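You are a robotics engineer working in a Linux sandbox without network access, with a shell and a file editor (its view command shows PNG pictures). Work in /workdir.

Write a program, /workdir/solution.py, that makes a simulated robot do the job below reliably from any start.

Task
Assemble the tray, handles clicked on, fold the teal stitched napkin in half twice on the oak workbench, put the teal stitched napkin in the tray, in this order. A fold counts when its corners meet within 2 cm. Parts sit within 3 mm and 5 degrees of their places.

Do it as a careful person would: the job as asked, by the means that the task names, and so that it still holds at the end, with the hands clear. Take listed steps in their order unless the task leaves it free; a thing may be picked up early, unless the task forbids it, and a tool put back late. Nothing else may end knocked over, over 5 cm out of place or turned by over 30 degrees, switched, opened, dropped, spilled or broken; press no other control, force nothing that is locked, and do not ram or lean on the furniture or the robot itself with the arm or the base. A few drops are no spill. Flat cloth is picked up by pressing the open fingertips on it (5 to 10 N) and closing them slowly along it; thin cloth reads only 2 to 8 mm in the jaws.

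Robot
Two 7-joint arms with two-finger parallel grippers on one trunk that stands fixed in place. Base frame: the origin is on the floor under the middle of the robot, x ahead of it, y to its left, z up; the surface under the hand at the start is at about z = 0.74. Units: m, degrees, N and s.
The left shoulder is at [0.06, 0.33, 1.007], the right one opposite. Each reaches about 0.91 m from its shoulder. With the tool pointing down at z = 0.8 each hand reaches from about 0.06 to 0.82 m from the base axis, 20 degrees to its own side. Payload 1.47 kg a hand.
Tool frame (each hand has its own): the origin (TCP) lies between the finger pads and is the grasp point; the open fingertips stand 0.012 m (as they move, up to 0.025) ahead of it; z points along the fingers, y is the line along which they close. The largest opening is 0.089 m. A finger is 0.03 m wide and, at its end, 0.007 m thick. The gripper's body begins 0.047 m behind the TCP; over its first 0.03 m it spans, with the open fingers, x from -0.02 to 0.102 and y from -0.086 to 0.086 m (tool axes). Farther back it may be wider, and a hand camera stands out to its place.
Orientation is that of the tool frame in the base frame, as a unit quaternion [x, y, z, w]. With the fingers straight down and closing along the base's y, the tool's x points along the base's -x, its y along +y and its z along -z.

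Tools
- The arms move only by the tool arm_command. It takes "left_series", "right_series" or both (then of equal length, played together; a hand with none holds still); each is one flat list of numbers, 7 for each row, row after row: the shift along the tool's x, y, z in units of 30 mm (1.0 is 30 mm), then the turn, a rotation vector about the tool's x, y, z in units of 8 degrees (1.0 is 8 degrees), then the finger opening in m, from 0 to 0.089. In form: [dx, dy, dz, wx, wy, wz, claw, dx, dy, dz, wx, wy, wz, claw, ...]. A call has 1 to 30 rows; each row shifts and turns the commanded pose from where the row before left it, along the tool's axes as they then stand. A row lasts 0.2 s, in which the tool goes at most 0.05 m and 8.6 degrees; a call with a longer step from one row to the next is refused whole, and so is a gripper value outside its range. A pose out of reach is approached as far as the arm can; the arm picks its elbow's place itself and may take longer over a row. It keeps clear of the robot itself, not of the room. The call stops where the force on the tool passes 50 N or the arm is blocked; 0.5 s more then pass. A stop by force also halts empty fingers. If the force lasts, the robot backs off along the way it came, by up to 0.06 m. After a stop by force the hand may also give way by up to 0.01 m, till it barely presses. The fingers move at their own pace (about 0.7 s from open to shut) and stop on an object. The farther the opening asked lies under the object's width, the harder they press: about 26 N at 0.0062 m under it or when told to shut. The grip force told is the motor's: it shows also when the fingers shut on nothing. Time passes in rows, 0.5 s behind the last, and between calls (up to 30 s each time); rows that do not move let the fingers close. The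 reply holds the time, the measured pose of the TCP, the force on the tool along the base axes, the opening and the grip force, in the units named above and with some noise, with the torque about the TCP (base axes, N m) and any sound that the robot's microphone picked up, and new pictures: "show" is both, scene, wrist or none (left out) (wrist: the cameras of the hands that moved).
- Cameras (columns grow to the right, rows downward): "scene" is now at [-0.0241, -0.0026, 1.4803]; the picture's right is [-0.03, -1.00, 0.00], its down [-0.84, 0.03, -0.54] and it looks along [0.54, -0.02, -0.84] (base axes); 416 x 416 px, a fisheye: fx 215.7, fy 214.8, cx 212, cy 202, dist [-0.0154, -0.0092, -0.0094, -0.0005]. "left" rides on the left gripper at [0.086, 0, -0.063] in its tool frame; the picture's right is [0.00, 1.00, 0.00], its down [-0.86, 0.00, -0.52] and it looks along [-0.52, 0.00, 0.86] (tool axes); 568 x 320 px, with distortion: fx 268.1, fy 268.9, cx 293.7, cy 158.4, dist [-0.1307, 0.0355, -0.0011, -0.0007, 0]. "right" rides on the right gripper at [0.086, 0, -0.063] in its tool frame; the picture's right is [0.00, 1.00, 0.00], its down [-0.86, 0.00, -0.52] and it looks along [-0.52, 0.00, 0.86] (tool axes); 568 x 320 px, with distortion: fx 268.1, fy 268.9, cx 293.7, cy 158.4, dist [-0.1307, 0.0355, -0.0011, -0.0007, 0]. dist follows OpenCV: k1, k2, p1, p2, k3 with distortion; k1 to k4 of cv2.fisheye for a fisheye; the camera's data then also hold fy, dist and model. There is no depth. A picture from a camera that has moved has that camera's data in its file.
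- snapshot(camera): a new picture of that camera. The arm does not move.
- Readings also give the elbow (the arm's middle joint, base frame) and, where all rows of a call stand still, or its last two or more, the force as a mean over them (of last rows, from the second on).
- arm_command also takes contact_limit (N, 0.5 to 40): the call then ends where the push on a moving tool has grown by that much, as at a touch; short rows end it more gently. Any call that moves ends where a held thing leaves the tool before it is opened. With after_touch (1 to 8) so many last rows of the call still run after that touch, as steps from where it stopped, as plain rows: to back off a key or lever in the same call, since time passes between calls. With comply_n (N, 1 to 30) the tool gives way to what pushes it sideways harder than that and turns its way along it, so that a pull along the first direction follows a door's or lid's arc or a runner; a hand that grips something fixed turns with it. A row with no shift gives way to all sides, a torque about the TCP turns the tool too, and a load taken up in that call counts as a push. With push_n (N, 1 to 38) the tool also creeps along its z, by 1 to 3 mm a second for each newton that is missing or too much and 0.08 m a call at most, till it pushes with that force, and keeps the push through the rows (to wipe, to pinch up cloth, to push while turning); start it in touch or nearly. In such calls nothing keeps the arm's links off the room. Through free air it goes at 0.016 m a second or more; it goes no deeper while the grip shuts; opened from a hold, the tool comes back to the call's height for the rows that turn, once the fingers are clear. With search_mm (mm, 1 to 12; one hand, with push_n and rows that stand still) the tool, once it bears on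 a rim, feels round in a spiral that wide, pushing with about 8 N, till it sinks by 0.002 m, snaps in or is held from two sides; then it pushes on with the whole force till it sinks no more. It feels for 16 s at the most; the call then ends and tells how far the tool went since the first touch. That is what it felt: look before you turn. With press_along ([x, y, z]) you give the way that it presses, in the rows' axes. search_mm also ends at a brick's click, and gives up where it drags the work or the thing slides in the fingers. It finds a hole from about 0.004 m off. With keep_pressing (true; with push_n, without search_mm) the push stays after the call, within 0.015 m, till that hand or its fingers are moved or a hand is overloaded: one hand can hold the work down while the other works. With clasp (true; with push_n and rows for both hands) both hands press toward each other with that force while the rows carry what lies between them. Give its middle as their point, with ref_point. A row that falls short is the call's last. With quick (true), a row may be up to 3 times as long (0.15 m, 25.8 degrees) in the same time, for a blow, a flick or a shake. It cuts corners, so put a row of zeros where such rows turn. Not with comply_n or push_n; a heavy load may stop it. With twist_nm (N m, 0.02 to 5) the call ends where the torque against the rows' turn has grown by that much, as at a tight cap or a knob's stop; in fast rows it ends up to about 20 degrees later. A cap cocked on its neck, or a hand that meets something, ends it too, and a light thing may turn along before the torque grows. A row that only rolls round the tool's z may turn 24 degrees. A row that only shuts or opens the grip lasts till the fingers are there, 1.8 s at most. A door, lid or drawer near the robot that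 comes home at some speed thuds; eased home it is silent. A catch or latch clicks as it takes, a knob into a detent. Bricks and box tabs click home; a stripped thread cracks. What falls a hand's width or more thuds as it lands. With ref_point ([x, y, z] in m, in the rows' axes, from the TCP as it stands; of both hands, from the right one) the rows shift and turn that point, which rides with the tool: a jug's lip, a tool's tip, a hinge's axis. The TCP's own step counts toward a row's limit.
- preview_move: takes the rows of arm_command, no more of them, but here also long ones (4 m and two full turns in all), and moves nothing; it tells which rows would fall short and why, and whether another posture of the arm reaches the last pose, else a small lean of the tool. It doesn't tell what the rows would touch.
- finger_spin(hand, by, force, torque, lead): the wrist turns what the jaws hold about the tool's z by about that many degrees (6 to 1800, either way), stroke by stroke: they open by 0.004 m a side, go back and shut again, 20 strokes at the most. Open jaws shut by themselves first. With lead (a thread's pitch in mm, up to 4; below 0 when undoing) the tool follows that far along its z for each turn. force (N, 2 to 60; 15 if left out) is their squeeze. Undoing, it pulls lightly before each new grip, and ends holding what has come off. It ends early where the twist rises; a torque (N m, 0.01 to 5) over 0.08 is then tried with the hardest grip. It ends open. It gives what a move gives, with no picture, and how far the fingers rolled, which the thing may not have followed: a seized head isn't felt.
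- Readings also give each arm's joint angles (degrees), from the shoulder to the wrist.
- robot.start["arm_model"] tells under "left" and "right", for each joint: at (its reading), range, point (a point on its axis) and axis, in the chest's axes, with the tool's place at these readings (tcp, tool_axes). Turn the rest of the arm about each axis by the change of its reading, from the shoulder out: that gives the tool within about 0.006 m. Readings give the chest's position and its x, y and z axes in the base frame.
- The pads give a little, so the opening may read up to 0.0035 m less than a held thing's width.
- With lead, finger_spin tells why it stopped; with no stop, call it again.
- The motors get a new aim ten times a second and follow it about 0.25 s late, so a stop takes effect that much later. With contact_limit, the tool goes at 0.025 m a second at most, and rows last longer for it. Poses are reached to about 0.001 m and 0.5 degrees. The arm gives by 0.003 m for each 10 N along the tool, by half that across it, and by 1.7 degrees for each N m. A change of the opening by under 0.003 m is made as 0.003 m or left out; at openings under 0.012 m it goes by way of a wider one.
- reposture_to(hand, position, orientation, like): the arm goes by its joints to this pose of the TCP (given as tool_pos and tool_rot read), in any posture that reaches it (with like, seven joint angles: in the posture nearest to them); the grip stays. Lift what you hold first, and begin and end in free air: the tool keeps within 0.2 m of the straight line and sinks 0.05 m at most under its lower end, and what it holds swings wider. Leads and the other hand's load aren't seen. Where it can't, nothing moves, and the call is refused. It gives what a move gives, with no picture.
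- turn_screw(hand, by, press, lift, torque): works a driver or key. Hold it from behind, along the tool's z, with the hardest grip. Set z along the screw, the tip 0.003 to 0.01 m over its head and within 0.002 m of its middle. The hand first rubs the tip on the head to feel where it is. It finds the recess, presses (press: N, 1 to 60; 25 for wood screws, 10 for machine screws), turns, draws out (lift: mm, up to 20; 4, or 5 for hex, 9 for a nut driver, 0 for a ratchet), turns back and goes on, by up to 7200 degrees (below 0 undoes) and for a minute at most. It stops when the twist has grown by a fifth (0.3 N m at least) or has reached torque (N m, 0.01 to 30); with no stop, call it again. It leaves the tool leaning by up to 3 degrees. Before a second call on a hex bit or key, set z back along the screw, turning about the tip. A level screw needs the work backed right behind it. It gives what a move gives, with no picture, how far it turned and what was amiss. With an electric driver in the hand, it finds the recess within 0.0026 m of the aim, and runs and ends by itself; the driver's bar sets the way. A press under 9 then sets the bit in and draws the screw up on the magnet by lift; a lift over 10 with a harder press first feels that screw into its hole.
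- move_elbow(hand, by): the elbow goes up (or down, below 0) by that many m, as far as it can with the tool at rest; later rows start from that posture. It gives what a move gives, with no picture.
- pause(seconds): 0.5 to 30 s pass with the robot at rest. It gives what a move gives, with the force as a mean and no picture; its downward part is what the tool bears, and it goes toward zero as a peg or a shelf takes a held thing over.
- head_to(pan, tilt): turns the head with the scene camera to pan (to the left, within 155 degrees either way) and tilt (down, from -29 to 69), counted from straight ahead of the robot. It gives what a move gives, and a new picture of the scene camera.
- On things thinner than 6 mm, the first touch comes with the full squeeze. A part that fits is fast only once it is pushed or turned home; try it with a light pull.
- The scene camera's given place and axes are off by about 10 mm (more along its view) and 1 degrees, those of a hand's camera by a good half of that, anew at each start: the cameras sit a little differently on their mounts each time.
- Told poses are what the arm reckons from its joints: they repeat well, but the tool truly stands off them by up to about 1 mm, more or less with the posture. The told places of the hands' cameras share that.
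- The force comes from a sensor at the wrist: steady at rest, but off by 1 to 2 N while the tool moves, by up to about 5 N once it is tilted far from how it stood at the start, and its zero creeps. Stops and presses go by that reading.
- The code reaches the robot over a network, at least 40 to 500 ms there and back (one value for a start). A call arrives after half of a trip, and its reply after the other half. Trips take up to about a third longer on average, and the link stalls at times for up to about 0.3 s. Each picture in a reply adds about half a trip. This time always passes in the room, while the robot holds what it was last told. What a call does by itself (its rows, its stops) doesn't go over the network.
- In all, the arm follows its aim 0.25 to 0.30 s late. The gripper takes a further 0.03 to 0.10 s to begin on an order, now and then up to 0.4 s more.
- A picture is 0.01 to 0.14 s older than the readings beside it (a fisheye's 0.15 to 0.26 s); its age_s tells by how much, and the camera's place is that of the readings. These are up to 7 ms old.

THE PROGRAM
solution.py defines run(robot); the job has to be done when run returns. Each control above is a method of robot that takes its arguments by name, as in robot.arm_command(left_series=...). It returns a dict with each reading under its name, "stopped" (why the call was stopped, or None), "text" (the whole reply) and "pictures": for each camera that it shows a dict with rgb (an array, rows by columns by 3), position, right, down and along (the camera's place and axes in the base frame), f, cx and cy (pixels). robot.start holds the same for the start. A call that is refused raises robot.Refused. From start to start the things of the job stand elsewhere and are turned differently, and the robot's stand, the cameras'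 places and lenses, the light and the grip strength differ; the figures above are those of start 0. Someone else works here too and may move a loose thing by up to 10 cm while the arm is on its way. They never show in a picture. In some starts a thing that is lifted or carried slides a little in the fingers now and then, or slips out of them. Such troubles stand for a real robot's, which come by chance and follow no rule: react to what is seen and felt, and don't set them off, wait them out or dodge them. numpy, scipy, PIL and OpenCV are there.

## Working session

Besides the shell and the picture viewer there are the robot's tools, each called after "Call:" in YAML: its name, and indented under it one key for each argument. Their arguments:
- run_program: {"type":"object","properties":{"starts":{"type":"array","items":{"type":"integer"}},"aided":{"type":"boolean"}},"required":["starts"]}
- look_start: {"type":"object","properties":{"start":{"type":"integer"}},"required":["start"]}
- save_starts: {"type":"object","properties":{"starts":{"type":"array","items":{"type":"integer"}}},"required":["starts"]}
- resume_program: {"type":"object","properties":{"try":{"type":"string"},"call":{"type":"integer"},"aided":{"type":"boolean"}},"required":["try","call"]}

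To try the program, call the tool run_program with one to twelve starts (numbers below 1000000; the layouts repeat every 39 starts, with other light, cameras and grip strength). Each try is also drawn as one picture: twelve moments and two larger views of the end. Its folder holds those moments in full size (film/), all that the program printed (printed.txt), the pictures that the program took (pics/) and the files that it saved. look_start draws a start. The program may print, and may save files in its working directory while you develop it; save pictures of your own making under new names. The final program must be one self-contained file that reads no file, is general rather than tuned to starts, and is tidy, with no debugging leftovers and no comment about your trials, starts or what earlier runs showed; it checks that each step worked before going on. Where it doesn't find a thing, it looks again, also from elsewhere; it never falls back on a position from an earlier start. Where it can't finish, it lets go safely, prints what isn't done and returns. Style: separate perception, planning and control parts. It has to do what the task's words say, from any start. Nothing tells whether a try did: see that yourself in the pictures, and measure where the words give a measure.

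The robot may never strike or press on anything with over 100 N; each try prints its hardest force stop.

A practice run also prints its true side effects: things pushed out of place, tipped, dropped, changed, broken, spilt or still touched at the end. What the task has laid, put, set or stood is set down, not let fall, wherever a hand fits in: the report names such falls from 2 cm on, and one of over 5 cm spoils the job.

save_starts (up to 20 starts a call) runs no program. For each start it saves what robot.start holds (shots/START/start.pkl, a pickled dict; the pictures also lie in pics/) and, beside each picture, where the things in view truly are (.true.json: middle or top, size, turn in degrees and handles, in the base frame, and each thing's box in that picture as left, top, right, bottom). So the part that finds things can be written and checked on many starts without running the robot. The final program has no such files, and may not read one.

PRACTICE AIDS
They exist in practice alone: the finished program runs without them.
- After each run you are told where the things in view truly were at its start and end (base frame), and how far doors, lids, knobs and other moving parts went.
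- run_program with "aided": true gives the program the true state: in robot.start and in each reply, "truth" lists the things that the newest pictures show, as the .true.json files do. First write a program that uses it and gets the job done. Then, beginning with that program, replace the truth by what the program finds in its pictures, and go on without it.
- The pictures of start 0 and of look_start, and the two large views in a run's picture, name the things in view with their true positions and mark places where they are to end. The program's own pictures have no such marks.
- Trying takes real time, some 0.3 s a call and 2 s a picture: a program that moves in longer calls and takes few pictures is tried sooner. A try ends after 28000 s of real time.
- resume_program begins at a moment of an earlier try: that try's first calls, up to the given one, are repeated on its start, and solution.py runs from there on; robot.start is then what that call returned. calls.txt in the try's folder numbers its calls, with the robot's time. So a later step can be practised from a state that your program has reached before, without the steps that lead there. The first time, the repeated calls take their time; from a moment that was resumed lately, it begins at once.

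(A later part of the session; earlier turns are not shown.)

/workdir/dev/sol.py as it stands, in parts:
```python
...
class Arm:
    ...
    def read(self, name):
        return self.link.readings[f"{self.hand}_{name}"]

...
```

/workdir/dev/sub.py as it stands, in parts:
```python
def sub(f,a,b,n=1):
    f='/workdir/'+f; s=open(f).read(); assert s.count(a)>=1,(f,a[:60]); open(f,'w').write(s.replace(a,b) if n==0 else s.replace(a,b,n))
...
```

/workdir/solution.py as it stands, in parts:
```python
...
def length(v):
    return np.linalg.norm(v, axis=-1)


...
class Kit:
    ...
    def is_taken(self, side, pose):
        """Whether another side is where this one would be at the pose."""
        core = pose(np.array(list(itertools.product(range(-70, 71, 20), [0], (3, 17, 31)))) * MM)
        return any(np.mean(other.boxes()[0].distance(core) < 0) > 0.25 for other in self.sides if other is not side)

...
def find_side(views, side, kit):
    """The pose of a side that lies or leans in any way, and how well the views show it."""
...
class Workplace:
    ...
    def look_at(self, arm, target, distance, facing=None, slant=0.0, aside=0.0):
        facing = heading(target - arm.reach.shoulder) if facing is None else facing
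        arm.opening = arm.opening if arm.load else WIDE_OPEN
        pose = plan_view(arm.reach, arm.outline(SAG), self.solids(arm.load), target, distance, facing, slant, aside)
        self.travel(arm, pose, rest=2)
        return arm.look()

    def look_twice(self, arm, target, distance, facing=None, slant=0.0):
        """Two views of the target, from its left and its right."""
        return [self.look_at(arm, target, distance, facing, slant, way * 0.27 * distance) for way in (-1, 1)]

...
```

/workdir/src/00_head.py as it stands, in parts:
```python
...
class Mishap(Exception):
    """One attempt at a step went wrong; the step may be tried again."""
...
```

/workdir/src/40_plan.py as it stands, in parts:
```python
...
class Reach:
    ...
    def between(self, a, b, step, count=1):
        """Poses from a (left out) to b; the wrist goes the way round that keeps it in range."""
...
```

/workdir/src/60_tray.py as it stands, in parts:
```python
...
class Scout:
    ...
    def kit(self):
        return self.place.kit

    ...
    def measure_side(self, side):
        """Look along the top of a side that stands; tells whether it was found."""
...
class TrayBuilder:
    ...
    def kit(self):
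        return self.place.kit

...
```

```bash
cd /workdir; cat src/60_tray.py
```

```text
# ======================================================================================
# The job: keeping track of the kit
# ======================================================================================
class Scout:
    """Finds the kit and its parts with the right hand's camera, and finds them again when they have moved."""

    def __init__(self, place):
        self.place, self.arm = place, place.right
        self.bench = None

    @property
    def kit(self):
        return self.place.kit

    def find_kit(self, attempt):
        self.place.park(self.arm)
        view = self.place.overview(pan=(-5, -25, 15)[attempt % 3])
        pose = spot_kit(view, np.array([0.68, -0.05, 0.0]), 0.3, np.arange(-180.0, 180.0, 4.0))
        if pose is None:
            raise Mishap("the tray kit is not in sight")
        self.place.kit, self.bench = Kit(pose), free_bench(view, BENCH_LEVEL)
        middle, ahead = pose(Z * Kit.FLOOR), heading(pose.p - self.arm.reach.shoulder)
        views = [self.place.look_at(self.arm, middle, distance, ahead + turned, slant)
                 for distance, turned, slant in ((0.29, -100, -20), (0.2, -20, -10), (0.24, 70, 0))]
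        pose, share = calibrate(views, self.kit, (30, 30, 0.25, 5))
        if share < 0.8:
            raise Mishap("the tray's base was not made out")
        self.place.kit = Kit(pose)

    def calibrate_left(self, attempt):
        left = self.place.left
        self.place.park(self.arm)
        middle, ahead = self.kit.pose(Z * Kit.FLOOR), heading(self.kit.pose.p - left.reach.shoulder)
        views = [self.place.look_at(left, middle, distance, ahead + turned + 10 * attempt, slant)
                 for distance, turned, slant in ((0.3, 35, 5), (0.2, -25, -10))]
        self.place.park(left)
        pose, share = calibrate(views, self.kit, (0.3, 0.3, 0.1, 0.1))
        if share < 0.8 or length(pose.p - self.kit.pose.p) > 4 * MM:
            self.find_kit(attempt)
            raise Mishap("the left hand did not make out the tray's base")

    def track_tray(self, views, radius=7 * MM, by_walls=True):
        """Update the tray's place from these views; tells whether they show it about where it was."""
        pose, share = fit_tray(views, self.kit, [side for side in self.kit.sides if side.fitted and by_walls], radius)
        if share > 0.6:
            self.kit.move_to(pose)
        return share > 0.6

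    def locate_tray(self):
        """Find the tray again; walls that no longer show in their places count as loose."""
        for attempt in range(3):
            views = self.place.look_twice(self.arm, self.kit.pose(Z * Kit.FLOOR), 0.26)
            if self.track_tray(views, 0.02) or self.track_tray(views, 0.02, by_walls=False):
                break
            self.place.park(self.arm)
            view = self.place.overview(pan=(-5, -25, 15)[attempt])
            pose = spot_kit(view, self.kit.pose.p, 0.2, self.kit.pose.yaw + np.arange(-60.0, 61.0, 2.0))
            if pose:
                self.kit.move_to(pose)
                self.bench = free_bench(view, BENCH_LEVEL)
        else:
            raise Mishap("the tray is not in sight")
        for side in self.kit.sides:
            if side.fitted and not shows_side(views, side, self.kit):
                side.fitted = False
                raise Mishap(f"a {side.kind} has left its place")

    def is_in_tray(self, part):
        return np.abs(self.kit.pose.inv()(part.middle)[:2]).max() < 0.1

    def locate(self, part):
        measure, search = ((self.measure_handle, self.search_for_handle) if part.kind == "handle"
                           else (self.measure_side, self.search_for_side))
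        if not measure(part):
            believed = self.kit.pose
            self.locate_tray()
            if length(self.kit.pose.p - believed.p) < 5 * MM or not measure(part):
                search(part)

    def measure_side(self, side):
        """Look along the top of a side that stands; tells whether it was found."""
        if side.pose.tilt > 25 or side.pose.p[2] > self.kit.level + 0.035:
            return False
        top = side.pose(Z * 0.034)
        outward = heading(top - self.arm.reach.shoulder)
        facing = min((side.pose.yaw, side.pose.yaw + 180), key=lambda f: abs(wrap(f - outward)))
        views = self.place.look_twice(self.arm, top, 0.21, facing, -5)
        if self.is_in_tray(side) and not self.track_tray(views):
            return False
        pose, share = fit_standing_side(views, side, self.kit)
        is_found = share > 0.6 and all(length(pose.p - other.pose.p) > 8 * MM for other in self.kit.sides if other is not side)
        if is_found:
            side.pose = pose
        return is_found

    def search_for_side(self, side):
        """Look where the side was last, then where it may have got to."""
        lost_at = at_level(side.middle, self.kit.level)
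        places = [lost_at, self.kit.pose([0.0, -0.2, 0.0]), self.kit.pose([0.0, 0.0, 0.0]), lost_at - 0.2 * X,
                  self.kit.pose([-0.2, -0.2, 0.0]), self.kit.pose([0.0, -0.45, 0.0])]
        for target in places:
            for distance in (0.36, 0.27):
                views = self.place.look_twice(self.arm, target, distance, slant=6)
                views.append(self.place.look_at(self.arm, target, distance, slant=-22))
                pose, score = find_side(views, side, self.kit)
                is_stray = length(pose.p - self.kit.pose([0.0, -0.15, 0.0])) > 0.45 and length(pose.p - lost_at) > 0.12
                if score < 0.3 or is_stray or self.kit.is_taken(side, pose):
                    break
                target = pose(side.centre)
            else:
                if score > 0.5:
                    side.pose = pose
                    if pose.tilt < 10:
                        self.measure_side(side)
                    return
        raise Mishap(f"a {side.kind} is not in sight")

    def measure_handle(self, handle, near=None):
        """Look closely at a handle from two or more sides; tells whether it was found."""
        near = handle.middle if near is None else near
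        others = [other.pose for other in self.kit.handles if other is not handle]
        for _ in range(3):
            views = self.place.look_twice(self.arm, near, 0.19)
            if self.is_in_tray(handle):
                self.track_tray(views)
            pose = find_handle(views, near, self.kit, others, handle)
            if pose is None:
                views.append(self.place.look_at(self.arm, near, 0.19, slant=-25))
                pose = find_handle(views, near, self.kit, others, handle)
            if pose is None:
                break
            handle.pose = self.kit.settled(handle, pose)
            if length(handle.middle - near) < 0.017:
                return True
            near = handle.middle
        return False

    def search_for_handle(self, handle):
        lost_at, others = handle.middle, [other for other in self.kit.handles if other is not handle]
        for shift in ((0, 0), (-0.15, 0.1), (-0.15, -0.2), (0.1, 0.15), (0.1, -0.2)):
            view = self.place.look_at(self.arm, at_level(lost_at + [*shift, 0.0], self.kit.level), 0.36)
            for point in spot_handles(view, self.kit.level + 8 * MM):
                if all(length((point - other.middle)[:2]) > 0.04 for other in others) and self.measure_handle(handle, point):
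                    return
        raise Mishap("a handle is not in sight")

    def find_handles(self):
        """Look over the board and round it until both handles are known."""
        for target, distance, turned in (((0, -0.2), 0.36, 0), ((-0.08, -0.36), 0.3, 25), ((0.08, -0.3), 0.3, -25),
                                         ((0, 0), 0.36, 0), ((-0.2, -0.15), 0.36, 0), ((0, -0.55), 0.36, 0)):
            if len(self.kit.handles) == 2:
                return
            view = self.place.look_at(self.arm, self.kit.pose([*target, 0.0]), distance, self.kit.pose.yaw + turned)
            for point in spot_handles(view, self.kit.level + 8 * MM):
                if len(self.kit.handles) < 2 and all(length((point - h.middle)[:2]) > 0.025 for h in self.kit.handles):
                    handle = Part("handle", Pose(point - Z * 17 * MM))
                    self.kit.handles.append(handle)
                    if not self.measure_handle(handle, point):
                        self.kit.handles.remove(handle)


# ======================================================================================
# The job: the tray
# ======================================================================================
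class TrayBuilder:
    """Fits the four sides and the two handles; the right hand does the fitting."""

    ATTEMPTS = 12
    # Where a part rests on the tray just beside its place: along it, inwards and up (mm).
    PERCH = {"plain side": (0, 20, 4), "notched side": (8, 20, 34), "handle": (28, 4, 18)}
    # Where it is tried, one after the other: along it and across it (mm).
    CROSS = [(0, 0), (-1, 0), (1, 0), (0, -1), (0, 1), (-2, 0), (2, 0), (0, -2), (0, 2)]
    TRIALS = {"plain side": np.zeros((2, 2)), "notched side": 1.5 * np.array(CROSS), "handle": 1.2 * np.array(CROSS[:5])}

    def __init__(self, place, scout):
        self.place, self.scout, self.arm, self.helper = place, scout, place.right, place.left

    @property
    def kit(self):
        return self.place.kit

    # ---- the steps --------------------------------------------------------------------
    def survey(self):
        for arm in (self.helper, self.arm):
            arm.reposture(self.place.parking(arm))
        self.retry(self.scout.find_kit)
        self.retry(self.scout.calibrate_left)
        self.scout.find_handles()

    def fit_sides(self):
        def check_and_fit(_):
            for side in self.kit.sides:
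                side.fitted = False
            self.fit_loose_sides()

        self.retry(check_and_fit)

    def fit_handles(self):
        def fit_handle_on_walls(_):
            self.fit_loose_sides()
            self.fit(handle)

        for seat in Kit.SEATS:
            self.scout.find_handles()
            loose = [handle for handle in self.kit.handles if not handle.fitted]
            if not loose:
                raise Failed("a handle was not found")
            handle = min(loose, key=lambda h: h.pose.tilt)
            handle.place = seat
            self.retry(fit_handle_on_walls)

    def inspect(self):
        """Make sure that the walls still stand, with brass on both seats."""
        self.scout.locate_tray()
        view = self.place.look_at(self.arm, self.kit.pose(Z * Kit.FLOOR), 0.28)
        spots = spot_handles(view, self.kit.level + Kit.WALL_TOP + 5 * MM)
        if not all(side.fitted for side in self.kit.sides):
            raise Failed("a side is not in its place")
        if not all(any(length((spot - self.kit.pose(seat.p))[:2]) < 0.02 for spot in spots) for seat in Kit.SEATS):
            raise Failed("a handle is not in its place")

    def retry(self, step):
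        """Try a step until it works, setting down what is held after each mishap."""
        for attempt in range(self.ATTEMPTS):
            try:
                self.come_clear()
                return step(attempt)
            except Mishap as mishap:
                print(f"Mishap: {mishap}.")
                reason = mishap
        raise Failed(reason)

    def come_clear(self):
        """Empty both hands and bring the left one out of the way."""
        if self.helper.load and self.arm.load:
            self.release(self.helper)
        for arm in (self.helper, self.arm):
            if arm.load:
                self.put_aside(arm)
            if arm is self.helper and length(arm.pose.p - self.place.parking(arm).p) > 0.05:
                arm.move(arm.pose.shifted(-0.05 * arm.pose.R[:, 2]))
                self.place.park(arm)

    def let_go(self):
        """Set down what is still held: on the free bench, or else on what is under the hand."""
        try:
            self.come_clear()
        finally:
            for arm in (self.helper, self.arm):
                if arm.load:
                    arm.feel_towards(arm.pose.raised(self.kit.level - arm.pose.p[2]), 3, 5 * MM)
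                    self.release(arm)

    def fit_loose_sides(self):
        for side in self.kit.sides:
            if not side.fitted:
                self.scout.find_handles()
                for handle in self.kit.handles:
                    if not handle.fitted:
                        self.clear_away(handle, side)
                self.fit(side)

    def clear_away(self, handle, side):
        """Take a handle off the base, unless it is hard to get at and not yet in the side's way."""
        def is_on_base():
            return np.abs(self.kit.pose.inv()(handle.pose(handle.outline))[:, :2]).max(1).min() < 0.105

        for _ in range(4):
            if not is_on_base():
                return
            if (keeps_clear(handle.pose(handle.outline), side.boxes(self.kit.pose @ side.place), 0.012)
                    and not plan_loose_grasp(self.arm.reach, handle, self.place.solids(handle))):
                return
            self.scout.locate(handle)
            if is_on_base():
                self.stand_up(handle)
        raise Mishap("a handle stays on the tray's base")

    def fit(self, part):
        for attempt in range(6):
            self.scout.locate(part)
            if part.clicked or part.kind != "handle" and self.is_home(part):
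                self.accept(part)
                return
            if part.kind == "plain side" and self.take_out_notched_side():
                continue
            plan = plan_fitting(self.arm.reach, part, self.kit.pose @ part.place, self.place.solids(part))
            if not plan:
                self.stand_up(part)
            elif self.is_nearly_at(part, plan[1]) and attempt < 3:
                self.reseat(part, *plan)
            else:
                self.insert(part, *plan)
        raise Mishap(f"a {part.kind} did not stay in its place")

    def accept(self, part):
        """Note that the part is in its place; until a notched side locks it, a plain one may be off along its groove."""
        home = self.kit.pose @ part.place
        slip = home.inv()(part.pose.p)[0] if part.kind == "plain side" else 0.0
        part.pose, part.fitted = home @ Pose(slip * X), True
        if part.kind == "notched side":
            for wall in self.kit.sides[:2]:
                wall.pose = self.kit.pose @ wall.place

    def take_out_notched_side(self):
        """Take away a notched side that is in the way of the plain ones; tells whether there was one."""
        for side in self.kit.sides[:1:-1]:
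            if self.scout.is_in_tray(side):
                side.fitted = False
                self.scout.locate(side)
            if self.scout.is_in_tray(side):
                if not self.stand_aside(side):
                    self.stand_up(side)
                return True
        return False

    def is_home(self, side):
        off = (self.kit.pose @ side.place).inv() @ side.pose
        play = (2.6, 3.5, 2) if side.kind == "plain side" else (2.4, 2.4, 2)
        return np.all(np.abs(off.p) / MM < play) and off.tilt < 1.5 and abs(off.R[1, 0]) < 0.07

    @staticmethod
    def is_nearly_at(part, goal):
        """Whether a plain side has its foot in its groove, or a handle rests on its seat."""
        off = goal.inv() @ part.pose
        play = {"plain side": (45, 2.5, 2.5), "notched side": (0, 0, 0), "handle": (2.4, 2.4, 3)}[part.kind]
        return np.all(np.abs(off.p) / MM < play) and abs(off.yaw) < 4

    # ---- handling ---------------------------------------------------------------------
    def take(self, arm, part, grasp):
        tool = part.pose @ grasp.tool
        arm.opening = grasp.opening
        above = tool.shifted(-0.035 * tool.R[:, 2] if part.pose.tilt > 10 else Z * 0.035)
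        self.place.travel(arm, above, rest=1)
        if arm.feel_towards(tool, 6, 5 * MM) and length(arm.pose.p - tool.p) > 4 * MM:
            arm.move(above)
            raise Mishap(f"the fingers met something on the way to a {part.kind}")
        arm.grip(0.0)
        if abs(arm.width - grasp.width) > 3.5 * MM:
            arm.grip(grasp.opening)
            arm.move(above)
            raise Mishap(f"the fingers missed a {part.kind}")
        off = tool.inv() @ arm.pose
        grasp.tool = grasp.tool.nudged(np.r_[off.p * [1, 0, 1], rotation_vector(off.R) * Y])
        arm.take_load(part, grasp)

    def carry(self, arm, pose):
        self.place.travel(arm, pose @ arm.grasp.tool, rest=2)

    def set_down(self, arm, pose):
        """Lower the held part on to what is under the pose and leave it there."""
        self.carry(arm, pose.raised(SAG + 5 * MM))
        arm.feel_towards((pose @ arm.grasp.tool).raised(-8 * MM), 3, 2 * MM)
        self.release(arm)

    def release(self, arm):
        arm.give_up_load()
        arm.grip(arm.grasp.opening)
        arm.move(arm.pose.raised(0.055))

    def put_aside(self, arm, axes=None, near=MID_BENCH):
        """Set the held part down on the free bench, turned as it is or as the axes tell."""
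        part = arm.load
        laid = Pose(R=part.pose.R if axes is None else axes)
        laid = laid.shifted(-at_level(laid(part.centre), (laid @ arm.grasp.tool)(arm.outline())[:, 2].min()))
        spot = plan_spot(self.scout.bench, self.kit, part, [(arm.reach, laid @ arm.grasp.tool)], near)
        self.set_down(arm, laid.shifted(spot))

    def stand_up(self, part):
        """Stand a part that lies on the free bench, or at least bring it to where that is easier."""
        plan = plan_loose_grasp(self.arm.reach, part, self.place.solids(part)) if part.misses < 2 else None
        part.misses = part.misses + 1 if plan else 0
        if plan is None:
            self.make_room(part)
            return
        grasp, passable = plan
        self.take(self.arm, part, grasp)
        part.misses = 0
        if not passable:
            top_towards_robot = turn(Z, 180 - heading(part.pose.R[:, 2])) @ part.pose.R
            self.put_aside(self.arm, part.pose.upright().R if part.pose.tilt < 45 else top_towards_robot)
            return
        held, second = plan_handover(part, grasp)
        needs = [(self.arm.reach, held @ grasp.tool), (self.helper.reach, held @ second.tool)]
        self.carry(self.arm, held.shifted(plan_spot(self.scout.bench, self.kit, part, needs)))
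        self.hand_over(part, second)
        self.place.park(self.arm)
        self.helper.move(self.helper.pose.shifted([0.1, 0.05, 0.1]))  # close to the trunk the arm has no room to turn
        self.put_aside(self.helper, turn(Z, 0 if second.tool.R[0, 0] > 0 else 180))
        self.place.park(self.helper)

    def make_room(self, part):
        """Take away a side that stands close to the part, or else push the part into the open."""
        for side in self.kit.sides:
            if side is not part and not side.fitted and not keeps_clear(part.pose(part.outline), side.boxes(), 0.025):
                if self.scout.measure_side(side) and self.stand_aside(side):
                    return
        tool, stroke = plan_push(self.arm.reach, part, self.kit)
        above = tool.shifted(-0.035 * tool.R[:, 2])
        self.arm.grip(0.0)
        self.place.travel(self.arm, above, rest=1)
        if self.arm.feel_towards(tool, 3):
            self.arm.move(self.arm.pose.raised(1.5 * MM))
        self.arm.feel_towards(self.arm.pose.shifted(stroke), 3)
        part.pose = part.pose.shifted(at_level(self.arm.pose.p - tool.p, 0.0))
        self.arm.move(self.arm.pose.shifted(-3 * MM * unit(stroke)), self.arm.pose.shifted(above.p - tool.p))

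    def stand_aside(self, side):
        """Move a side that stands to the free bench; tells whether there was a way to take it."""
        plan = plan_fitting(self.arm.reach, side, side.pose.upright(), self.place.solids(side))
        if plan:
            self.take(self.arm, side, plan[0])
            self.unwedge(side)
            self.put_aside(self.arm, side.pose.upright().R, RIGHT_BENCH)
        return bool(plan)

    def hand_over(self, part, grasp):
        """Pass the part from the right hand to the left."""
        tool = part.pose @ grasp.tool
        ready = tool.shifted(-0.06 * tool.R[:, 2])
        self.helper.opening = grasp.opening
        with contextlib.suppress(Mishap):
            self.helper.reposture(ready.shifted([0.04, 0.0, 0.07]))
        self.place.travel(self.helper, ready.shifted([0.0, 0.04, 0.0]))
        self.helper.move(ready, rest=2)
        if part.kind == "handle":
            views = [self.helper.look(), self.arm.look()]
            pose, share, _ = fit_handle([BrassPatch(view, part.middle, self.arm.boxes()) for view in views], part.pose)
            if share > 0.7:
                self.arm.grasp.tool, tool = pose.inv() @ self.arm.pose, pose @ grasp.tool
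        self.helper.move(tool.shifted(-0.04 * tool.R[:, 2]))
        self.helper.feel_towards(tool, 6, 5 * MM)
        self.helper.grip(0.0)
        if not -3 * MM < self.helper.width - grasp.width < 5 * MM:
            self.helper.grip(grasp.opening)
            raise Mishap(f"the left hand missed a {part.kind}")
        self.helper.take_load(part, grasp)
        self.arm.give_up_load()
        self.arm.grip(self.arm.grasp.opening)
        self.arm.move(self.arm.pose.shifted(-0.05 * self.arm.pose.R[:, 2]), self.arm.pose.shifted([0.0, -0.16, 0.08]))

    # ---- fitting ----------------------------------------------------------------------
    def insert(self, part, grasp, goal):
        """Take the part and lower it into its place; where it catches, lift it and try just beside."""
        goal, (along, inwards, up) = self.kit.pose.inv() @ goal, np.array(self.PERCH[part.kind]) * MM
        inward, hover, is_notched = -unit(at_level(goal.p, 0.0)), up + 6 * MM, part.kind == "notched side"
        self.take(self.arm, part, grasp)
        if is_notched:
            self.unwedge(part)
        self.sight(goal.shifted(0.02 * inward + Z * (hover + SAG)))
        lengthwise = max((goal.R[:, 0], -goal.R[:, 0]), key=lambda way: way @ self.kit.pose.inv()(self.arm.reach.shoulder))
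        perch, home = self.kit.pose @ goal.shifted(along * lengthwise + inwards * inward + up * Z), self.kit.pose @ goal
        entry = plan_entry(self.kit, home) if is_notched else home
        self.sound(perch)
        for shift in self.TRIALS[part.kind] * MM:
            self.arm.line_up(entry @ Pose([*shift, hover]) @ grasp.tool)
            gap = self.thread(part, home) if is_notched else self.lower(part, home)
            if gap < (4 if part.kind == "handle" else 10) * MM:
                if part.kind == "handle":
                    self.click(part)
                self.release(self.arm)
                return
            self.arm.move(self.arm.pose.raised(hover - gap), step=0.012)
            if is_notched and min(abs(gap - 0.017), abs(gap - 0.034)) > 2.5 * MM:
                self.sound(perch)
        raise Mishap(f"a {part.kind} did not go home")

    def reseat(self, part, grasp, goal):
        """Set a part right without lifting it out."""
        self.take(self.arm, part, grasp)
        if part.kind == "handle":
            self.click(part)
        else:
            self.arm.feel_towards((goal @ grasp.tool).raised(MM), 4, 2 * MM)
            self.arm.press_down(3)
        self.release(self.arm)

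    def unwedge(self, side):
        """Level a held notched side that hangs askew in the slots, as it would draw the plain sides out with it."""
        if self.scout.is_in_tray(side) and 1.5 < side.pose.tilt < 10:
            level = side.pose.upright().raised(Kit.WALL_AT * abs(side.pose.R[2, 0]))
            self.arm.move(level @ self.arm.grasp.tool, step=2 * MM)

    def sight(self, pose):
        """Hold the part at this pose of the tray's frame, and measure the tray from there."""
        for _ in range(2):
            self.carry(self.arm, self.kit.pose @ pose)
            if self.scout.track_tray([self.arm.look()]):
                return
            self.scout.locate_tray()
        self.carry(self.arm, self.kit.pose @ pose)

    def sound(self, perch):
        """Touch the held part down on the perch, to level it and to learn how low it hangs in the fingers."""
        arm, tool = self.arm, perch @ self.arm.grasp.tool
        arm.move(tool.raised(SAG + 6 * MM), rest=1)
        if not arm.feel_towards(tool.raised(-6 * MM), 3):
            raise Mishap("the tray was not felt under the held part")
        arm.grasp.tool = arm.grasp.tool.raised(arm.pose.p[2] - tool.p[2])
        arm.move(arm.pose.raised(7 * MM), step=0.012)

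    def gap(self, home):
        """How far the held part is above its place."""
        return (self.arm.pose @ self.arm.grasp.tool.inv()).p[2] - home.p[2]

    def thread(self, side, home):
        """Lower a notched side through the slots, too gently for it to turn in the fingers, and on into its groove."""
        while self.gap(home) > 0.012:
            if self.arm.feel_towards(self.arm.pose.raised(0.01 - self.gap(home)), 2.5, 0.8 * MM):
                caught_at = self.gap(home)
                self.arm.press_down(3)
                if self.gap(home) > max(caught_at - 1.5 * MM, 0.012):
                    if caught_at > 0.025 or not self.slide_in(home.R[:, 1], (2, -4, 6, -4)):
                        return self.gap(home)
        return self.lower(side, home)

    def lower(self, part, home):
        """Lower the held part as far as it goes; gives how far it stays above its place."""
        along, across, _ = home.R.T
        for _ in range(5):
            self.arm.feel_towards(self.arm.pose.raised(-self.gap(home) - 3 * MM), 5)
            caught_at = self.gap(home)
            self.arm.press_down(8 if caught_at < 9 * MM else 5)
            if not (4 if part.kind == "handle" else 2) * MM < self.gap(home) < 0.025:
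                break
            if self.gap(home) < caught_at - 2 * MM:
                continue
            way = along if caught_at > 0.014 else across
            if not self.slide_in(way if way @ (home.p - part.pose.p) > 0 else -way):
                break
        return self.gap(home)

    def slide_in(self, way, strokes=(2, -4, 6, -8, 4)):
        """Slide the held part to and fro (mm) under a light push; tells whether it sank."""
        level = self.arm.pose.p[2]
        for stroke in strokes:
            self.arm.press_down(3, self.arm.pose.shifted(way * stroke * MM), rest=2)
            if self.arm.pose.p[2] < level - 1.5 * MM:
                return True
        return False

    def click(self, handle):
        """Press ever harder until the handle snaps on, or slides in the fingers."""
        level = self.arm.pose.p[2]
        for force in (17, 21, 25, 29, 34):
            self.arm.press_down(force, rest=3)
            handle.clicked = "snap" in self.place.link.heard
            if handle.clicked or self.arm.pose.p[2] < level - 6 * MM:
                return
```

```bash
cd /workdir; cat > /tmp/e.py <<'EOF'
exec(open('dev/sub.py').read())
between('src/60_tray.py','        for target in places:\n','        raise Mishap(f"a {side.kind} is not in sight")','''        for target in places:
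            with contextlib.suppress(FellShort):
                if self.spot_side(side, target, lost_at):
                    return
''')
EOF
cat dev/sub.py; grep -n "BENCH\b\|_BENCH\|BENCH_" src/00_head.py src/10_kit.py src/40_plan.py | head -20
```

```text
def sub(f,a,b,n=1):
    f='/workdir/'+f; s=open(f).read(); assert s.count(a)>=1,(f,a[:60]); open(f,'w').write(s.replace(a,b) if n==0 else s.replace(a,b,n))
def between(f,a,b,new):
    f='/workdir/'+f; s=open(f).read(); i=s.index(a); j=s.index(b,i) if b else len(s); open(f,'w').write(s[:i]+new+s[j:])
src/10_kit.py:6:BENCH_LEVEL = 0.74
src/10_kit.py:7:MID_BENCH, RIGHT_BENCH = (0.42, -0.06), (0.44, -0.32)  # where both hands reach, and out of the left one's way
src/40_plan.py:277:def plan_spot(bench, kit, part, needs, near=MID_BENCH):
```

```bash
cd /workdir; cat > /tmp/e.py <<'EOF'
exec(open('dev/sub.py').read())
between('src/60_tray.py','        for target in places:\n','    def measure_handle','''        for target in places:
            with contextlib.suppress(FellShort):
                if self.close_in_on_side(side, target, lost_at):
                    return
        raise Mishap(f"a {side.kind} is not in sight")

    def close_in_on_side(self, side, target, lost_at):
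        """Look for a side round the target, from afar and then from near; tells whether it was found."""
        for distance in (0.36, 0.27):
            views = self.place.look_twice(self.arm, target, distance, slant=6)
            views.append(self.place.look_at(self.arm, target, distance, slant=-22))
            pose, score = find_side(views, side, self.kit)
            is_stray = length(pose.p - self.kit.pose([0.0, -0.15, 0.0])) > 0.45 and length(pose.p - lost_at) > 0.12
            if score < 0.3 or is_stray or self.kit.is_taken(side, pose):
                return False
            target = pose(side.centre)
        if score > 0.5:
            side.pose = pose
            if pose.tilt < 10:
                self.measure_side(side)
        return score > 0.5

''')
EOF
python3 /tmp/e.py; dev/build.sh; python3 -c "import ast;ast.parse(open('solution.py').read())"; python3 -m pyflakes solution.py 2>/dev/null; grep -c "" solution.py; grep -n "Recorder\|experiment\|truth\|open(" solution.py; rm -rf dev/src_084; cp -r src dev/src_084
```

```text
2448
```

Call:
run_program:
  starts: [2024,2025,2026,2027,2028,2029,2030,2031,2032,2033,2034,2035]

```text
start 2024: the program ran to its end; ended at 649 s after 361 calls; force stops 0; side effects: none; picture: runs/084_start2024/film.png
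truly, at the start (base frame, m): notched tray side middle [0.638, -0.17, 0.767], turned 0.0 degrees; plain tray side middle [0.638, -0.216, 0.763], turned 0.0 degrees; notched tray side middle [0.638, -0.262, 0.767], turned 0.0 degrees; plain tray side middle [0.638, -0.308, 0.763], turned 0.0 degrees; brass handle middle [0.697, -0.397, 0.75], turned -126.0 degrees; brass handle middle [0.633, -0.136, 0.755], turned 35.0 degrees; teal stitched napkin middle [0.573, 0.249, 0.741], its own corners [[0.683, 0.108, 0.741], [0.715, 0.35, 0.742], [0.471, 0.385, 0.741], [0.439, 0.143, 0.743]], 100% lying open; oak workbench top [0.648, -0.34, 0.74], turned -90.0 degrees; tray top [0.638, -0.025, 0.754], turned -90.0 degrees; napkin tray middle [0.638, -0.025, 0.75], turned -90.0 degrees; tray parts board middle [0.638, -0.16, 0.751], turned -90.0 degrees
truly, at the end (base frame, m): plain tray side middle [0.723, -0.025, 0.767], turned 90.0 degrees; notched tray side middle [0.64, -0.109, 0.771], turned 0.0 degrees; plain tray side middle [0.556, -0.025, 0.767], turned 90.0 degrees; teal stitched napkin middle [0.64, -0.031, 0.758], its own corners [[0.582, -0.086, 0.757], [0.575, -0.082, 0.76], [0.575, -0.088, 0.76], [0.578, -0.08, 0.756]], 27% lying open; oak workbench top [0.648, -0.34, 0.74], turned -90.0 degrees; tray top [0.639, -0.026, 0.754], turned -90.0 degrees
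Done: the tray is assembled and the folded napkin lies in it.

start 2025: the program ran to its end; ended at 654 s after 390 calls; force stops 0; side effects: none; picture: runs/084_start2025/film.png
truly, at the start (base frame, m): notched tray side middle [0.588, -0.27, 0.767], turned 0.0 degrees; plain tray side middle [0.588, -0.316, 0.763], turned 0.0 degrees; notched tray side middle [0.588, -0.362, 0.767], turned 0.0 degrees; plain tray side middle [0.588, -0.408, 0.763], turned 0.0 degrees; brass handle middle [0.712, -0.358, 0.747], turned -102.0 degrees; brass handle middle [0.465, -0.475, 0.748], turned -129.0 degrees; teal stitched napkin middle [0.587, 0.179, 0.741], its own corners [[0.743, 0.091, 0.741], [0.679, 0.327, 0.742], [0.44, 0.265, 0.741], [0.504, 0.029, 0.743]], 100% lying open; oak workbench top [0.598, -0.44, 0.74], turned -90.0 degrees; tray top [0.588, -0.125, 0.754], turned -90.0 degrees; tray parts board middle [0.588, -0.26, 0.751], turned -90.0 degrees; napkin tray middle [0.588, -0.125, 0.75], turned -90.0 degrees
truly, at the end (base frame, m): notched tray side middle [0.59, -0.042, 0.771], turned 0.0 degrees; plain tray side middle [0.673, -0.125, 0.767], turned 90.0 degrees; notched tray side middle [0.59, -0.208, 0.771], turned 0.0 degrees; plain tray side middle [0.506, -0.125, 0.767], turned 90.0 degrees; teal stitched napkin middle [0.59, -0.123, 0.76], its own corners [[0.54, -0.183, 0.756], [0.534, -0.177, 0.762], [0.537, -0.185, 0.761], [0.534, -0.177, 0.758]], 26% lying open; oak workbench top [0.598, -0.44, 0.74], turned -90.0 degrees; tray top [0.589, -0.124, 0.754], turned -90.0 degrees; tray parts board middle [0.589, -0.259, 0.751], turned -90.0 degrees; reel stand leaflet middle [0.856, 0.68, 1.133], turned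 -90.0 degrees; sample book leaflet middle [0.856, 0.68, 0.833], turned -90.0 degrees
Mishap: a handle slipped out of the fingers.
Mishap: a handle slipped out of the fingers.
Mishap: the fingers missed a handle.
Done: the tray is assembled and the folded napkin lies in it.

start 2026: the program ran to its end; ended at 657 s after 379 calls; force stops 0; side effects: none; picture: runs/084_start2026/film.png
truly, at the start (base frame, m): notched tray side middle [0.588, -0.17, 0.767], turned 0.0 degrees; plain tray side middle [0.588, -0.216, 0.763], turned 0.0 degrees; notched tray side middle [0.588, -0.262, 0.767], turned 0.0 degrees; plain tray side middle [0.588, -0.308, 0.763], turned 0.0 degrees; brass handle middle [0.648, -0.419, 0.748], turned 168.0 degrees; brass handle middle [0.578, -0.427, 0.747], turned -51.0 degrees; teal stitched napkin middle [0.633, 0.295, 0.741], its own corners [[0.772, 0.182, 0.741], [0.748, 0.425, 0.742], [0.502, 0.403, 0.741], [0.526, 0.16, 0.743]], 100% lying open; oak workbench top [0.598, -0.34, 0.74], turned -90.0 degrees; tray top [0.588, -0.025, 0.754], turned -90.0 degrees; tray parts board middle [0.588, -0.16, 0.751], turned -90.0 degrees; napkin tray middle [0.588, -0.025, 0.75], turned -90.0 degrees
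truly, at the end (base frame, m): notched tray side middle [0.59, 0.059, 0.771], turned 0.0 degrees; plain tray side middle [0.673, -0.025, 0.767], turned 90.0 degrees; notched tray side middle [0.59, -0.108, 0.771], turned 0.0 degrees; plain tray side middle [0.506, -0.025, 0.767], turned 90.0 degrees; teal stitched napkin middle [0.592, -0.023, 0.759], its own corners [[0.534, -0.077, 0.756], [0.528, -0.066, 0.76], [0.529, -0.076, 0.76], [0.532, -0.072, 0.758]], 26% lying open; oak workbench top [0.598, -0.34, 0.74], turned -90.0 degrees; tray top [0.589, -0.024, 0.754], turned -90.0 degrees; tray parts board middle [0.588, -0.159, 0.751], turned -90.0 degrees
Mishap: a handle slipped out of the fingers.
Done: the tray is assembled and the folded napkin lies in it.

start 2027: the program ran to its end; ended at 764 s after 421 calls; force stops 0; side effects: none; picture: runs/084_start2027/film.png
truly, at the start (base frame, m): notched tray side middle [0.588, -0.22, 0.767], turned 0.0 degrees; plain tray side middle [0.588, -0.266, 0.763], turned 0.0 degrees; notched tray side middle [0.588, -0.312, 0.767], turned 0.0 degrees; plain tray side middle [0.588, -0.358, 0.763], turned 0.0 degrees; brass handle middle [0.684, -0.529, 0.744], turned 111.0 degrees; brass handle middle [0.485, -0.404, 0.75], turned 67.0 degrees; teal stitched napkin middle [0.637, 0.26, 0.741], its own corners [[0.779, 0.151, 0.741], [0.749, 0.393, 0.742], [0.503, 0.365, 0.741], [0.534, 0.122, 0.743]], 100% lying open; oak workbench top [0.598, -0.39, 0.74], turned -90.0 degrees; tray top [0.588, -0.075, 0.754], turned -90.0 degrees; napkin tray middle [0.588, -0.075, 0.75], turned -90.0 degrees; tray parts board middle [0.588, -0.21, 0.751], turned -90.0 degrees
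truly, at the end (base frame, m): plain tray side middle [0.673, -0.076, 0.767], turned 90.0 degrees; notched tray side middle [0.59, -0.159, 0.771], turned 0.0 degrees; plain tray side middle [0.506, -0.076, 0.767], turned 90.0 degrees; teal stitched napkin middle [0.589, -0.077, 0.761], its own corners [[0.542, -0.137, 0.756], [0.534, -0.132, 0.762], [0.539, -0.14, 0.76], [0.537, -0.133, 0.757]], 26% lying open; oak workbench top [0.598, -0.39, 0.74], turned -90.0 degrees; tray top [0.589, -0.075, 0.754], turned -90.0 degrees; tray parts board middle [0.589, -0.21, 0.751], turned -90.0 degrees; reel stand leaflet middle [0.856, 0.73, 1.133], turned -90.0 degrees
Done: the tray is assembled and the folded napkin lies in it.

start 2028: the program ran to its end; ended at 630 s after 362 calls; force stops 0; side effects: none; picture: runs/084_start2028/film.png
truly, at the start (base frame, m): notched tray side middle [0.588, -0.17, 0.767], turned 0.0 degrees; plain tray side middle [0.588, -0.216, 0.763], turned 0.0 degrees; notched tray side middle [0.588, -0.262, 0.767], turned 0.0 degrees; plain tray side middle [0.588, -0.308, 0.763], turned 0.0 degrees; brass handle middle [0.738, -0.337, 0.744], turned -130.0 degrees; brass handle middle [0.463, -0.348, 0.748], turned -152.0 degrees; teal stitched napkin middle [0.542, 0.271, 0.741], its own corners [[0.634, 0.118, 0.741], [0.694, 0.354, 0.742], [0.456, 0.418, 0.741], [0.395, 0.182, 0.743]], 100% lying open; oak workbench top [0.598, -0.34, 0.74], turned -90.0 degrees; tray top [0.588, -0.025, 0.754], turned -90.0 degrees; tray parts board middle [0.588, -0.16, 0.751], turned -90.0 degrees; napkin tray middle [0.588, -0.025, 0.75], turned -90.0 degrees
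truly, at the end (base frame, m): notched tray side middle [0.59, 0.061, 0.771], turned 0.0 degrees; plain tray side middle [0.673, -0.022, 0.767], turned 90.0 degrees; notched tray side middle [0.59, -0.105, 0.771], turned 0.0 degrees; plain tray side middle [0.506, -0.022, 0.767], turned 90.0 degrees; teal stitched napkin middle [0.591, -0.019, 0.759], its own corners [[0.541, -0.078, 0.756], [0.528, -0.07, 0.761], [0.533, -0.081, 0.758], [0.535, -0.07, 0.756]], 27% lying open; oak workbench top [0.598, -0.34, 0.74], turned -90.0 degrees; tray top [0.589, -0.022, 0.754], turned -90.0 degrees; tray parts board middle [0.589, -0.157, 0.751], turned -90.0 degrees
Done: the tray is assembled and the folded napkin lies in it.

start 2029: the program ran to its end; ended at 1326 s after 651 calls; force stops 0; side effects: none; picture: runs/084_start2029/film.png
truly, at the start (base frame, m): notched tray side middle [0.588, -0.17, 0.767], turned 0.0 degrees; plain tray side middle [0.588, -0.216, 0.763], turned 0.0 degrees; notched tray side middle [0.588, -0.262, 0.767], turned 0.0 degrees; plain tray side middle [0.588, -0.308, 0.763], turned 0.0 degrees; brass handle middle [0.636, -0.119, 0.758], turned -125.0 degrees; brass handle middle [0.58, -0.384, 0.75], turned 47.0 degrees; teal stitched napkin middle [0.62, 0.289, 0.741], its own corners [[0.699, 0.129, 0.741], [0.779, 0.359, 0.742], [0.547, 0.443, 0.741], [0.467, 0.212, 0.743]], 100% lying open; oak workbench top [0.598, -0.34, 0.74], turned -90.0 degrees; tray top [0.588, -0.025, 0.754], turned -90.0 degrees; tray parts board middle [0.588, -0.16, 0.751], turned -90.0 degrees; napkin tray middle [0.588, -0.025, 0.75], turned -90.0 degrees
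truly, at the end (base frame, m): notched tray side middle [0.59, 0.061, 0.771], turned 0.0 degrees; plain tray side middle [0.673, -0.022, 0.767], turned -90.0 degrees; notched tray side middle [0.59, -0.106, 0.771], turned 0.0 degrees; plain tray side middle [0.506, -0.022, 0.767], turned 90.0 degrees; teal stitched napkin middle [0.591, -0.018, 0.759], its own corners [[0.538, -0.082, 0.756], [0.529, -0.064, 0.758], [0.531, -0.074, 0.758], [0.53, -0.075, 0.757]], 26% lying open; oak workbench top [0.598, -0.34, 0.74], turned -90.0 degrees; tray top [0.589, -0.024, 0.754], turned -90.0 degrees; tray parts board middle [0.589, -0.159, 0.751], turned -90.0 degrees
Mishap: a plain side slipped out of the fingers.
Mishap: the arm fell short of a pose.
Mishap: the fingers missed a plain side.
Mishap: the fingers missed a plain side.
Mishap: the arm fell short of a pose.
Mishap: the arm fell short of a pose.
Done: the tray is assembled and the folded napkin lies in it.

start 2030: the program ran to its end; ended at 1126 s after 505 calls; force stops 0; side effects: none; picture: runs/084_start2030/film.png
truly, at the start (base frame, m): notched tray side middle [0.638, -0.27, 0.767], turned 0.0 degrees; plain tray side middle [0.638, -0.316, 0.763], turned 0.0 degrees; notched tray side middle [0.638, -0.362, 0.767], turned 0.0 degrees; plain tray side middle [0.638, -0.408, 0.763], turned 0.0 degrees; brass handle middle [0.73, -0.445, 0.75], turned 35.0 degrees; brass handle middle [0.558, -0.462, 0.75], turned 84.0 degrees; teal stitched napkin middle [0.661, 0.178, 0.741], its own corners [[0.826, 0.109, 0.741], [0.735, 0.335, 0.742], [0.505, 0.246, 0.741], [0.596, 0.019, 0.743]], 100% lying open; oak workbench top [0.648, -0.44, 0.74], turned -90.0 degrees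; tray top [0.638, -0.125, 0.754], turned -90.0 degrees; napkin tray middle [0.638, -0.125, 0.75], turned -90.0 degrees
truly, at the end (base frame, m): plain tray side middle [0.725, -0.128, 0.767], turned 90.0 degrees; notched tray side middle [0.642, -0.211, 0.771], turned 0.0 degrees; plain tray side middle [0.559, -0.127, 0.767], turned 90.0 degrees; teal stitched napkin middle [0.645, -0.127, 0.759], its own corners [[0.588, -0.183, 0.756], [0.588, -0.178, 0.763], [0.588, -0.187, 0.761], [0.583, -0.175, 0.759]], 27% lying open; oak workbench top [0.648, -0.44, 0.74], turned -90.0 degrees; tray top [0.642, -0.127, 0.754], turned -90.0 degrees; tray parts board middle [0.64, -0.261, 0.751], turned -90.0 degrees
Mishap: a handle slipped out of the fingers.
Mishap: the fingers missed a handle.
Mishap: a handle did not go home.
Done: the tray is assembled and the folded napkin lies in it.

start 2031: the program ran to its end; ended at 962 s after 518 calls; force stops 0; side effects: none; picture: runs/084_start2031/film.png
truly, at the start (base frame, m): notched tray side middle [0.688, -0.22, 0.767], turned 0.0 degrees; plain tray side middle [0.688, -0.266, 0.763], turned 0.0 degrees; notched tray side middle [0.688, -0.312, 0.767], turned 0.0 degrees; plain tray side middle [0.688, -0.358, 0.763], turned 0.0 degrees; brass handle middle [0.72, -0.547, 0.744], turned -5.0 degrees; brass handle middle [0.701, -0.386, 0.75], turned -5.0 degrees; teal stitched napkin middle [0.707, 0.209, 0.741], its own corners [[0.837, 0.085, 0.741], [0.833, 0.329, 0.742], [0.586, 0.328, 0.741], [0.59, 0.084, 0.743]], 100% lying open; oak workbench top [0.698, -0.39, 0.74], turned -90.0 degrees; tray top [0.688, -0.075, 0.754], turned -90.0 degrees
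truly, at the end (base frame, m): notched tray side middle [0.69, 0.009, 0.771], turned 0.0 degrees; plain tray side middle [0.773, -0.074, 0.767], turned 90.0 degrees; notched tray side middle [0.69, -0.157, 0.771], turned 0.0 degrees; plain tray side middle [0.606, -0.074, 0.767], turned -90.0 degrees; teal stitched napkin middle [0.691, -0.075, 0.76], its own corners [[0.635, -0.129, 0.756], [0.632, -0.126, 0.762], [0.631, -0.131, 0.759], [0.629, -0.125, 0.757]], 26% lying open; oak workbench top [0.698, -0.39, 0.74], turned -90.0 degrees; tray top [0.689, -0.074, 0.754], turned -90.0 degrees; tray parts board middle [0.689, -0.21, 0.751], turned -90.0 degrees
Mishap: a plain side slipped out of the fingers.
Mishap: a plain side slipped out of the fingers.
Mishap: the fingers missed a handle.
Mishap: a handle slipped out of the fingers.
Mishap: the fingers missed a handle.
Mishap: a handle slipped out of the fingers.
Mishap: the fingers got no hold of the napkin's lower layer.
Done: the tray is assembled and the folded napkin lies in it.

start 2032: the program ran to its end; ended at 804 s after 356 calls; force stops 0; side effects: none; picture: runs/084_start2032/film.png
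truly, at the start (base frame, m): notched tray side middle [0.588, -0.17, 0.767], turned 0.0 degrees; plain tray side middle [0.588, -0.216, 0.763], turned 0.0 degrees; notched tray side middle [0.588, -0.262, 0.767], turned 0.0 degrees; plain tray side middle [0.588, -0.308, 0.763], turned 0.0 degrees; brass handle middle [0.62, -0.43, 0.747], turned 50.0 degrees; brass handle middle [0.529, -0.4, 0.75], turned -177.0 degrees; teal stitched napkin middle [0.567, 0.287, 0.741], its own corners [[0.732, 0.219, 0.741], [0.64, 0.445, 0.742], [0.41, 0.354, 0.741], [0.503, 0.128, 0.743]], 100% lying open; oak workbench top [0.598, -0.34, 0.74], turned -90.0 degrees; tray top [0.588, -0.025, 0.754], turned -90.0 degrees; tray parts board middle [0.588, -0.16, 0.751], turned -90.0 degrees; napkin tray middle [0.588, -0.025, 0.75], turned -90.0 degrees
truly, at the end (base frame, m): notched tray side middle [0.59, 0.06, 0.771], turned 0.0 degrees; plain tray side middle [0.673, -0.023, 0.767], turned 90.0 degrees; notched tray side middle [0.59, -0.107, 0.771], turned 0.0 degrees; plain tray side middle [0.506, -0.023, 0.767], turned 90.0 degrees; teal stitched napkin middle [0.59, -0.019, 0.759], its own corners [[0.532, -0.074, 0.758], [0.528, -0.066, 0.76], [0.53, -0.076, 0.76], [0.526, -0.065, 0.757]], 26% lying open; oak workbench top [0.598, -0.34, 0.74], turned -90.0 degrees; tray top [0.59, -0.024, 0.754], turned -90.0 degrees; tray parts board middle [0.589, -0.16, 0.751], turned -90.0 degrees
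Done: the tray is assembled and the folded napkin lies in it.

start 2033: the program ran to its end; ended at 862 s after 408 calls; force stops 0; side effects: none; picture: runs/084_start2033/film.png
truly, at the start (base frame, m): notched tray side middle [0.588, -0.17, 0.767], turned 0.0 degrees; plain tray side middle [0.588, -0.216, 0.763], turned 0.0 degrees; notched tray side middle [0.588, -0.262, 0.767], turned 0.0 degrees; plain tray side middle [0.588, -0.308, 0.763], turned 0.0 degrees; brass handle middle [0.693, -0.371, 0.75], turned 72.0 degrees; brass handle middle [0.604, -0.414, 0.749], turned 12.0 degrees; teal stitched napkin middle [0.557, 0.253, 0.741], its own corners [[0.713, 0.165, 0.741], [0.649, 0.401, 0.742], [0.41, 0.339, 0.741], [0.474, 0.103, 0.743]], 100% lying open; oak workbench top [0.598, -0.34, 0.74], turned -90.0 degrees; tray top [0.588, -0.025, 0.754], turned -90.0 degrees; tray parts board middle [0.588, -0.16, 0.751], turned -90.0 degrees; napkin tray middle [0.588, -0.025, 0.75], turned -90.0 degrees
truly, at the end (base frame, m): notched tray side middle [0.59, 0.062, 0.771], turned 0.0 degrees; plain tray side middle [0.673, -0.021, 0.767], turned 90.0 degrees; notched tray side middle [0.59, -0.105, 0.771], turned 0.0 degrees; plain tray side middle [0.506, -0.022, 0.767], turned 90.0 degrees; teal stitched napkin middle [0.589, -0.024, 0.759], its own corners [[0.529, -0.043, 0.757], [0.523, -0.071, 0.757], [0.524, -0.079, 0.756], [0.527, -0.035, 0.756]], 26% lying open; oak workbench top [0.598, -0.34, 0.74], turned -90.0 degrees; tray top [0.589, -0.022, 0.754], turned -90.0 degrees; tray parts board middle [0.589, -0.158, 0.751], turned -90.0 degrees
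Mishap: a plain side slipped out of the fingers.
Mishap: a handle slipped out of the fingers.
Done: the tray is assembled and the folded napkin lies in it.

start 2034: the program ran to its end; ended at 699 s after 385 calls; force stops 0; side effects: none; picture: runs/084_start2034/film.png
truly, at the start (base frame, m): notched tray side middle [0.588, -0.17, 0.767], turned 0.0 degrees; plain tray side middle [0.588, -0.216, 0.763], turned 0.0 degrees; notched tray side middle [0.588, -0.262, 0.767], turned 0.0 degrees; plain tray side middle [0.588, -0.308, 0.763], turned 0.0 degrees; brass handle middle [0.668, -0.368, 0.75], turned -106.0 degrees; brass handle middle [0.539, -0.411, 0.749], turned -173.0 degrees; teal stitched napkin middle [0.559, 0.245, 0.741], its own corners [[0.686, 0.118, 0.741], [0.688, 0.362, 0.742], [0.441, 0.367, 0.741], [0.439, 0.123, 0.743]], 100% lying open; oak workbench top [0.598, -0.34, 0.74], turned -90.0 degrees; tray top [0.588, -0.025, 0.754], turned -90.0 degrees; tray parts board middle [0.588, -0.16, 0.751], turned -90.0 degrees; napkin tray middle [0.588, -0.025, 0.75], turned -90.0 degrees
truly, at the end (base frame, m): notched tray side middle [0.59, 0.06, 0.771], turned 0.0 degrees; plain tray side middle [0.673, -0.023, 0.767], turned 90.0 degrees; notched tray side middle [0.589, -0.107, 0.771], turned 0.0 degrees; plain tray side middle [0.506, -0.023, 0.767], turned 90.0 degrees; teal stitched napkin middle [0.588, -0.02, 0.76], its own corners [[0.529, -0.072, 0.756], [0.526, -0.064, 0.758], [0.527, -0.073, 0.758], [0.523, -0.064, 0.756]], 26% lying open; oak workbench top [0.598, -0.34, 0.74], turned -90.0 degrees; tray top [0.589, -0.024, 0.754], turned -90.0 degrees; tray parts board middle [0.588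, -0.16, 0.751], turned -90.0 degrees
Mishap: the fingers missed a handle.
Mishap: a handle slipped out of the fingers.
Done: the tray is assembled and the folded napkin lies in it.

start 2035: the program ran to its end; ended at 750 s after 378 calls; force stops 0; side effects: none; picture: runs/084_start2035/film.png
truly, at the start (base frame, m): notched tray side middle [0.588, -0.22, 0.767], turned 0.0 degrees; plain tray side middle [0.588, -0.266, 0.763], turned 0.0 degrees; notched tray side middle [0.588, -0.312, 0.767], turned 0.0 degrees; plain tray side middle [0.588, -0.358, 0.763], turned 0.0 degrees; brass handle middle [0.609, -0.177, 0.757], turned -108.0 degrees; brass handle middle [0.479, -0.405, 0.75], turned -11.0 degrees; teal stitched napkin middle [0.559, 0.209, 0.741], its own corners [[0.667, 0.066, 0.741], [0.703, 0.308, 0.742], [0.459, 0.346, 0.741], [0.424, 0.104, 0.743]], 100% lying open; oak workbench top [0.598, -0.39, 0.74], turned -90.0 degrees; tray top [0.588, -0.075, 0.754], turned -90.0 degrees; tray parts board middle [0.588, -0.21, 0.751], turned -90.0 degrees; napkin tray middle [0.588, -0.075, 0.75], turned -90.0 degrees
truly, at the end (base frame, m): notched tray side middle [0.589, 0.009, 0.771], turned 0.0 degrees; plain tray side middle [0.673, -0.075, 0.767], turned 90.0 degrees; notched tray side middle [0.59, -0.158, 0.771], turned 0.0 degrees; plain tray side middle [0.506, -0.075, 0.767], turned 90.0 degrees; teal stitched napkin middle [0.59, -0.071, 0.76], its own corners [[0.527, -0.119, 0.757], [0.53, -0.115, 0.759], [0.528, -0.123, 0.759], [0.524, -0.112, 0.757]], 26% lying open; oak workbench top [0.598, -0.39, 0.74], turned -90.0 degrees; tray top [0.589, -0.074, 0.754], turned -90.0 degrees; tray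 parts board middle [0.589, -0.209, 0.751], turned -90.0 degrees; reel stand leaflet middle [0.856, 0.73, 1.133], turned -90.0 degrees
Mishap: a handle slipped out of the fingers.
Done: the tray is assembled and the folded napkin lies in it.
```

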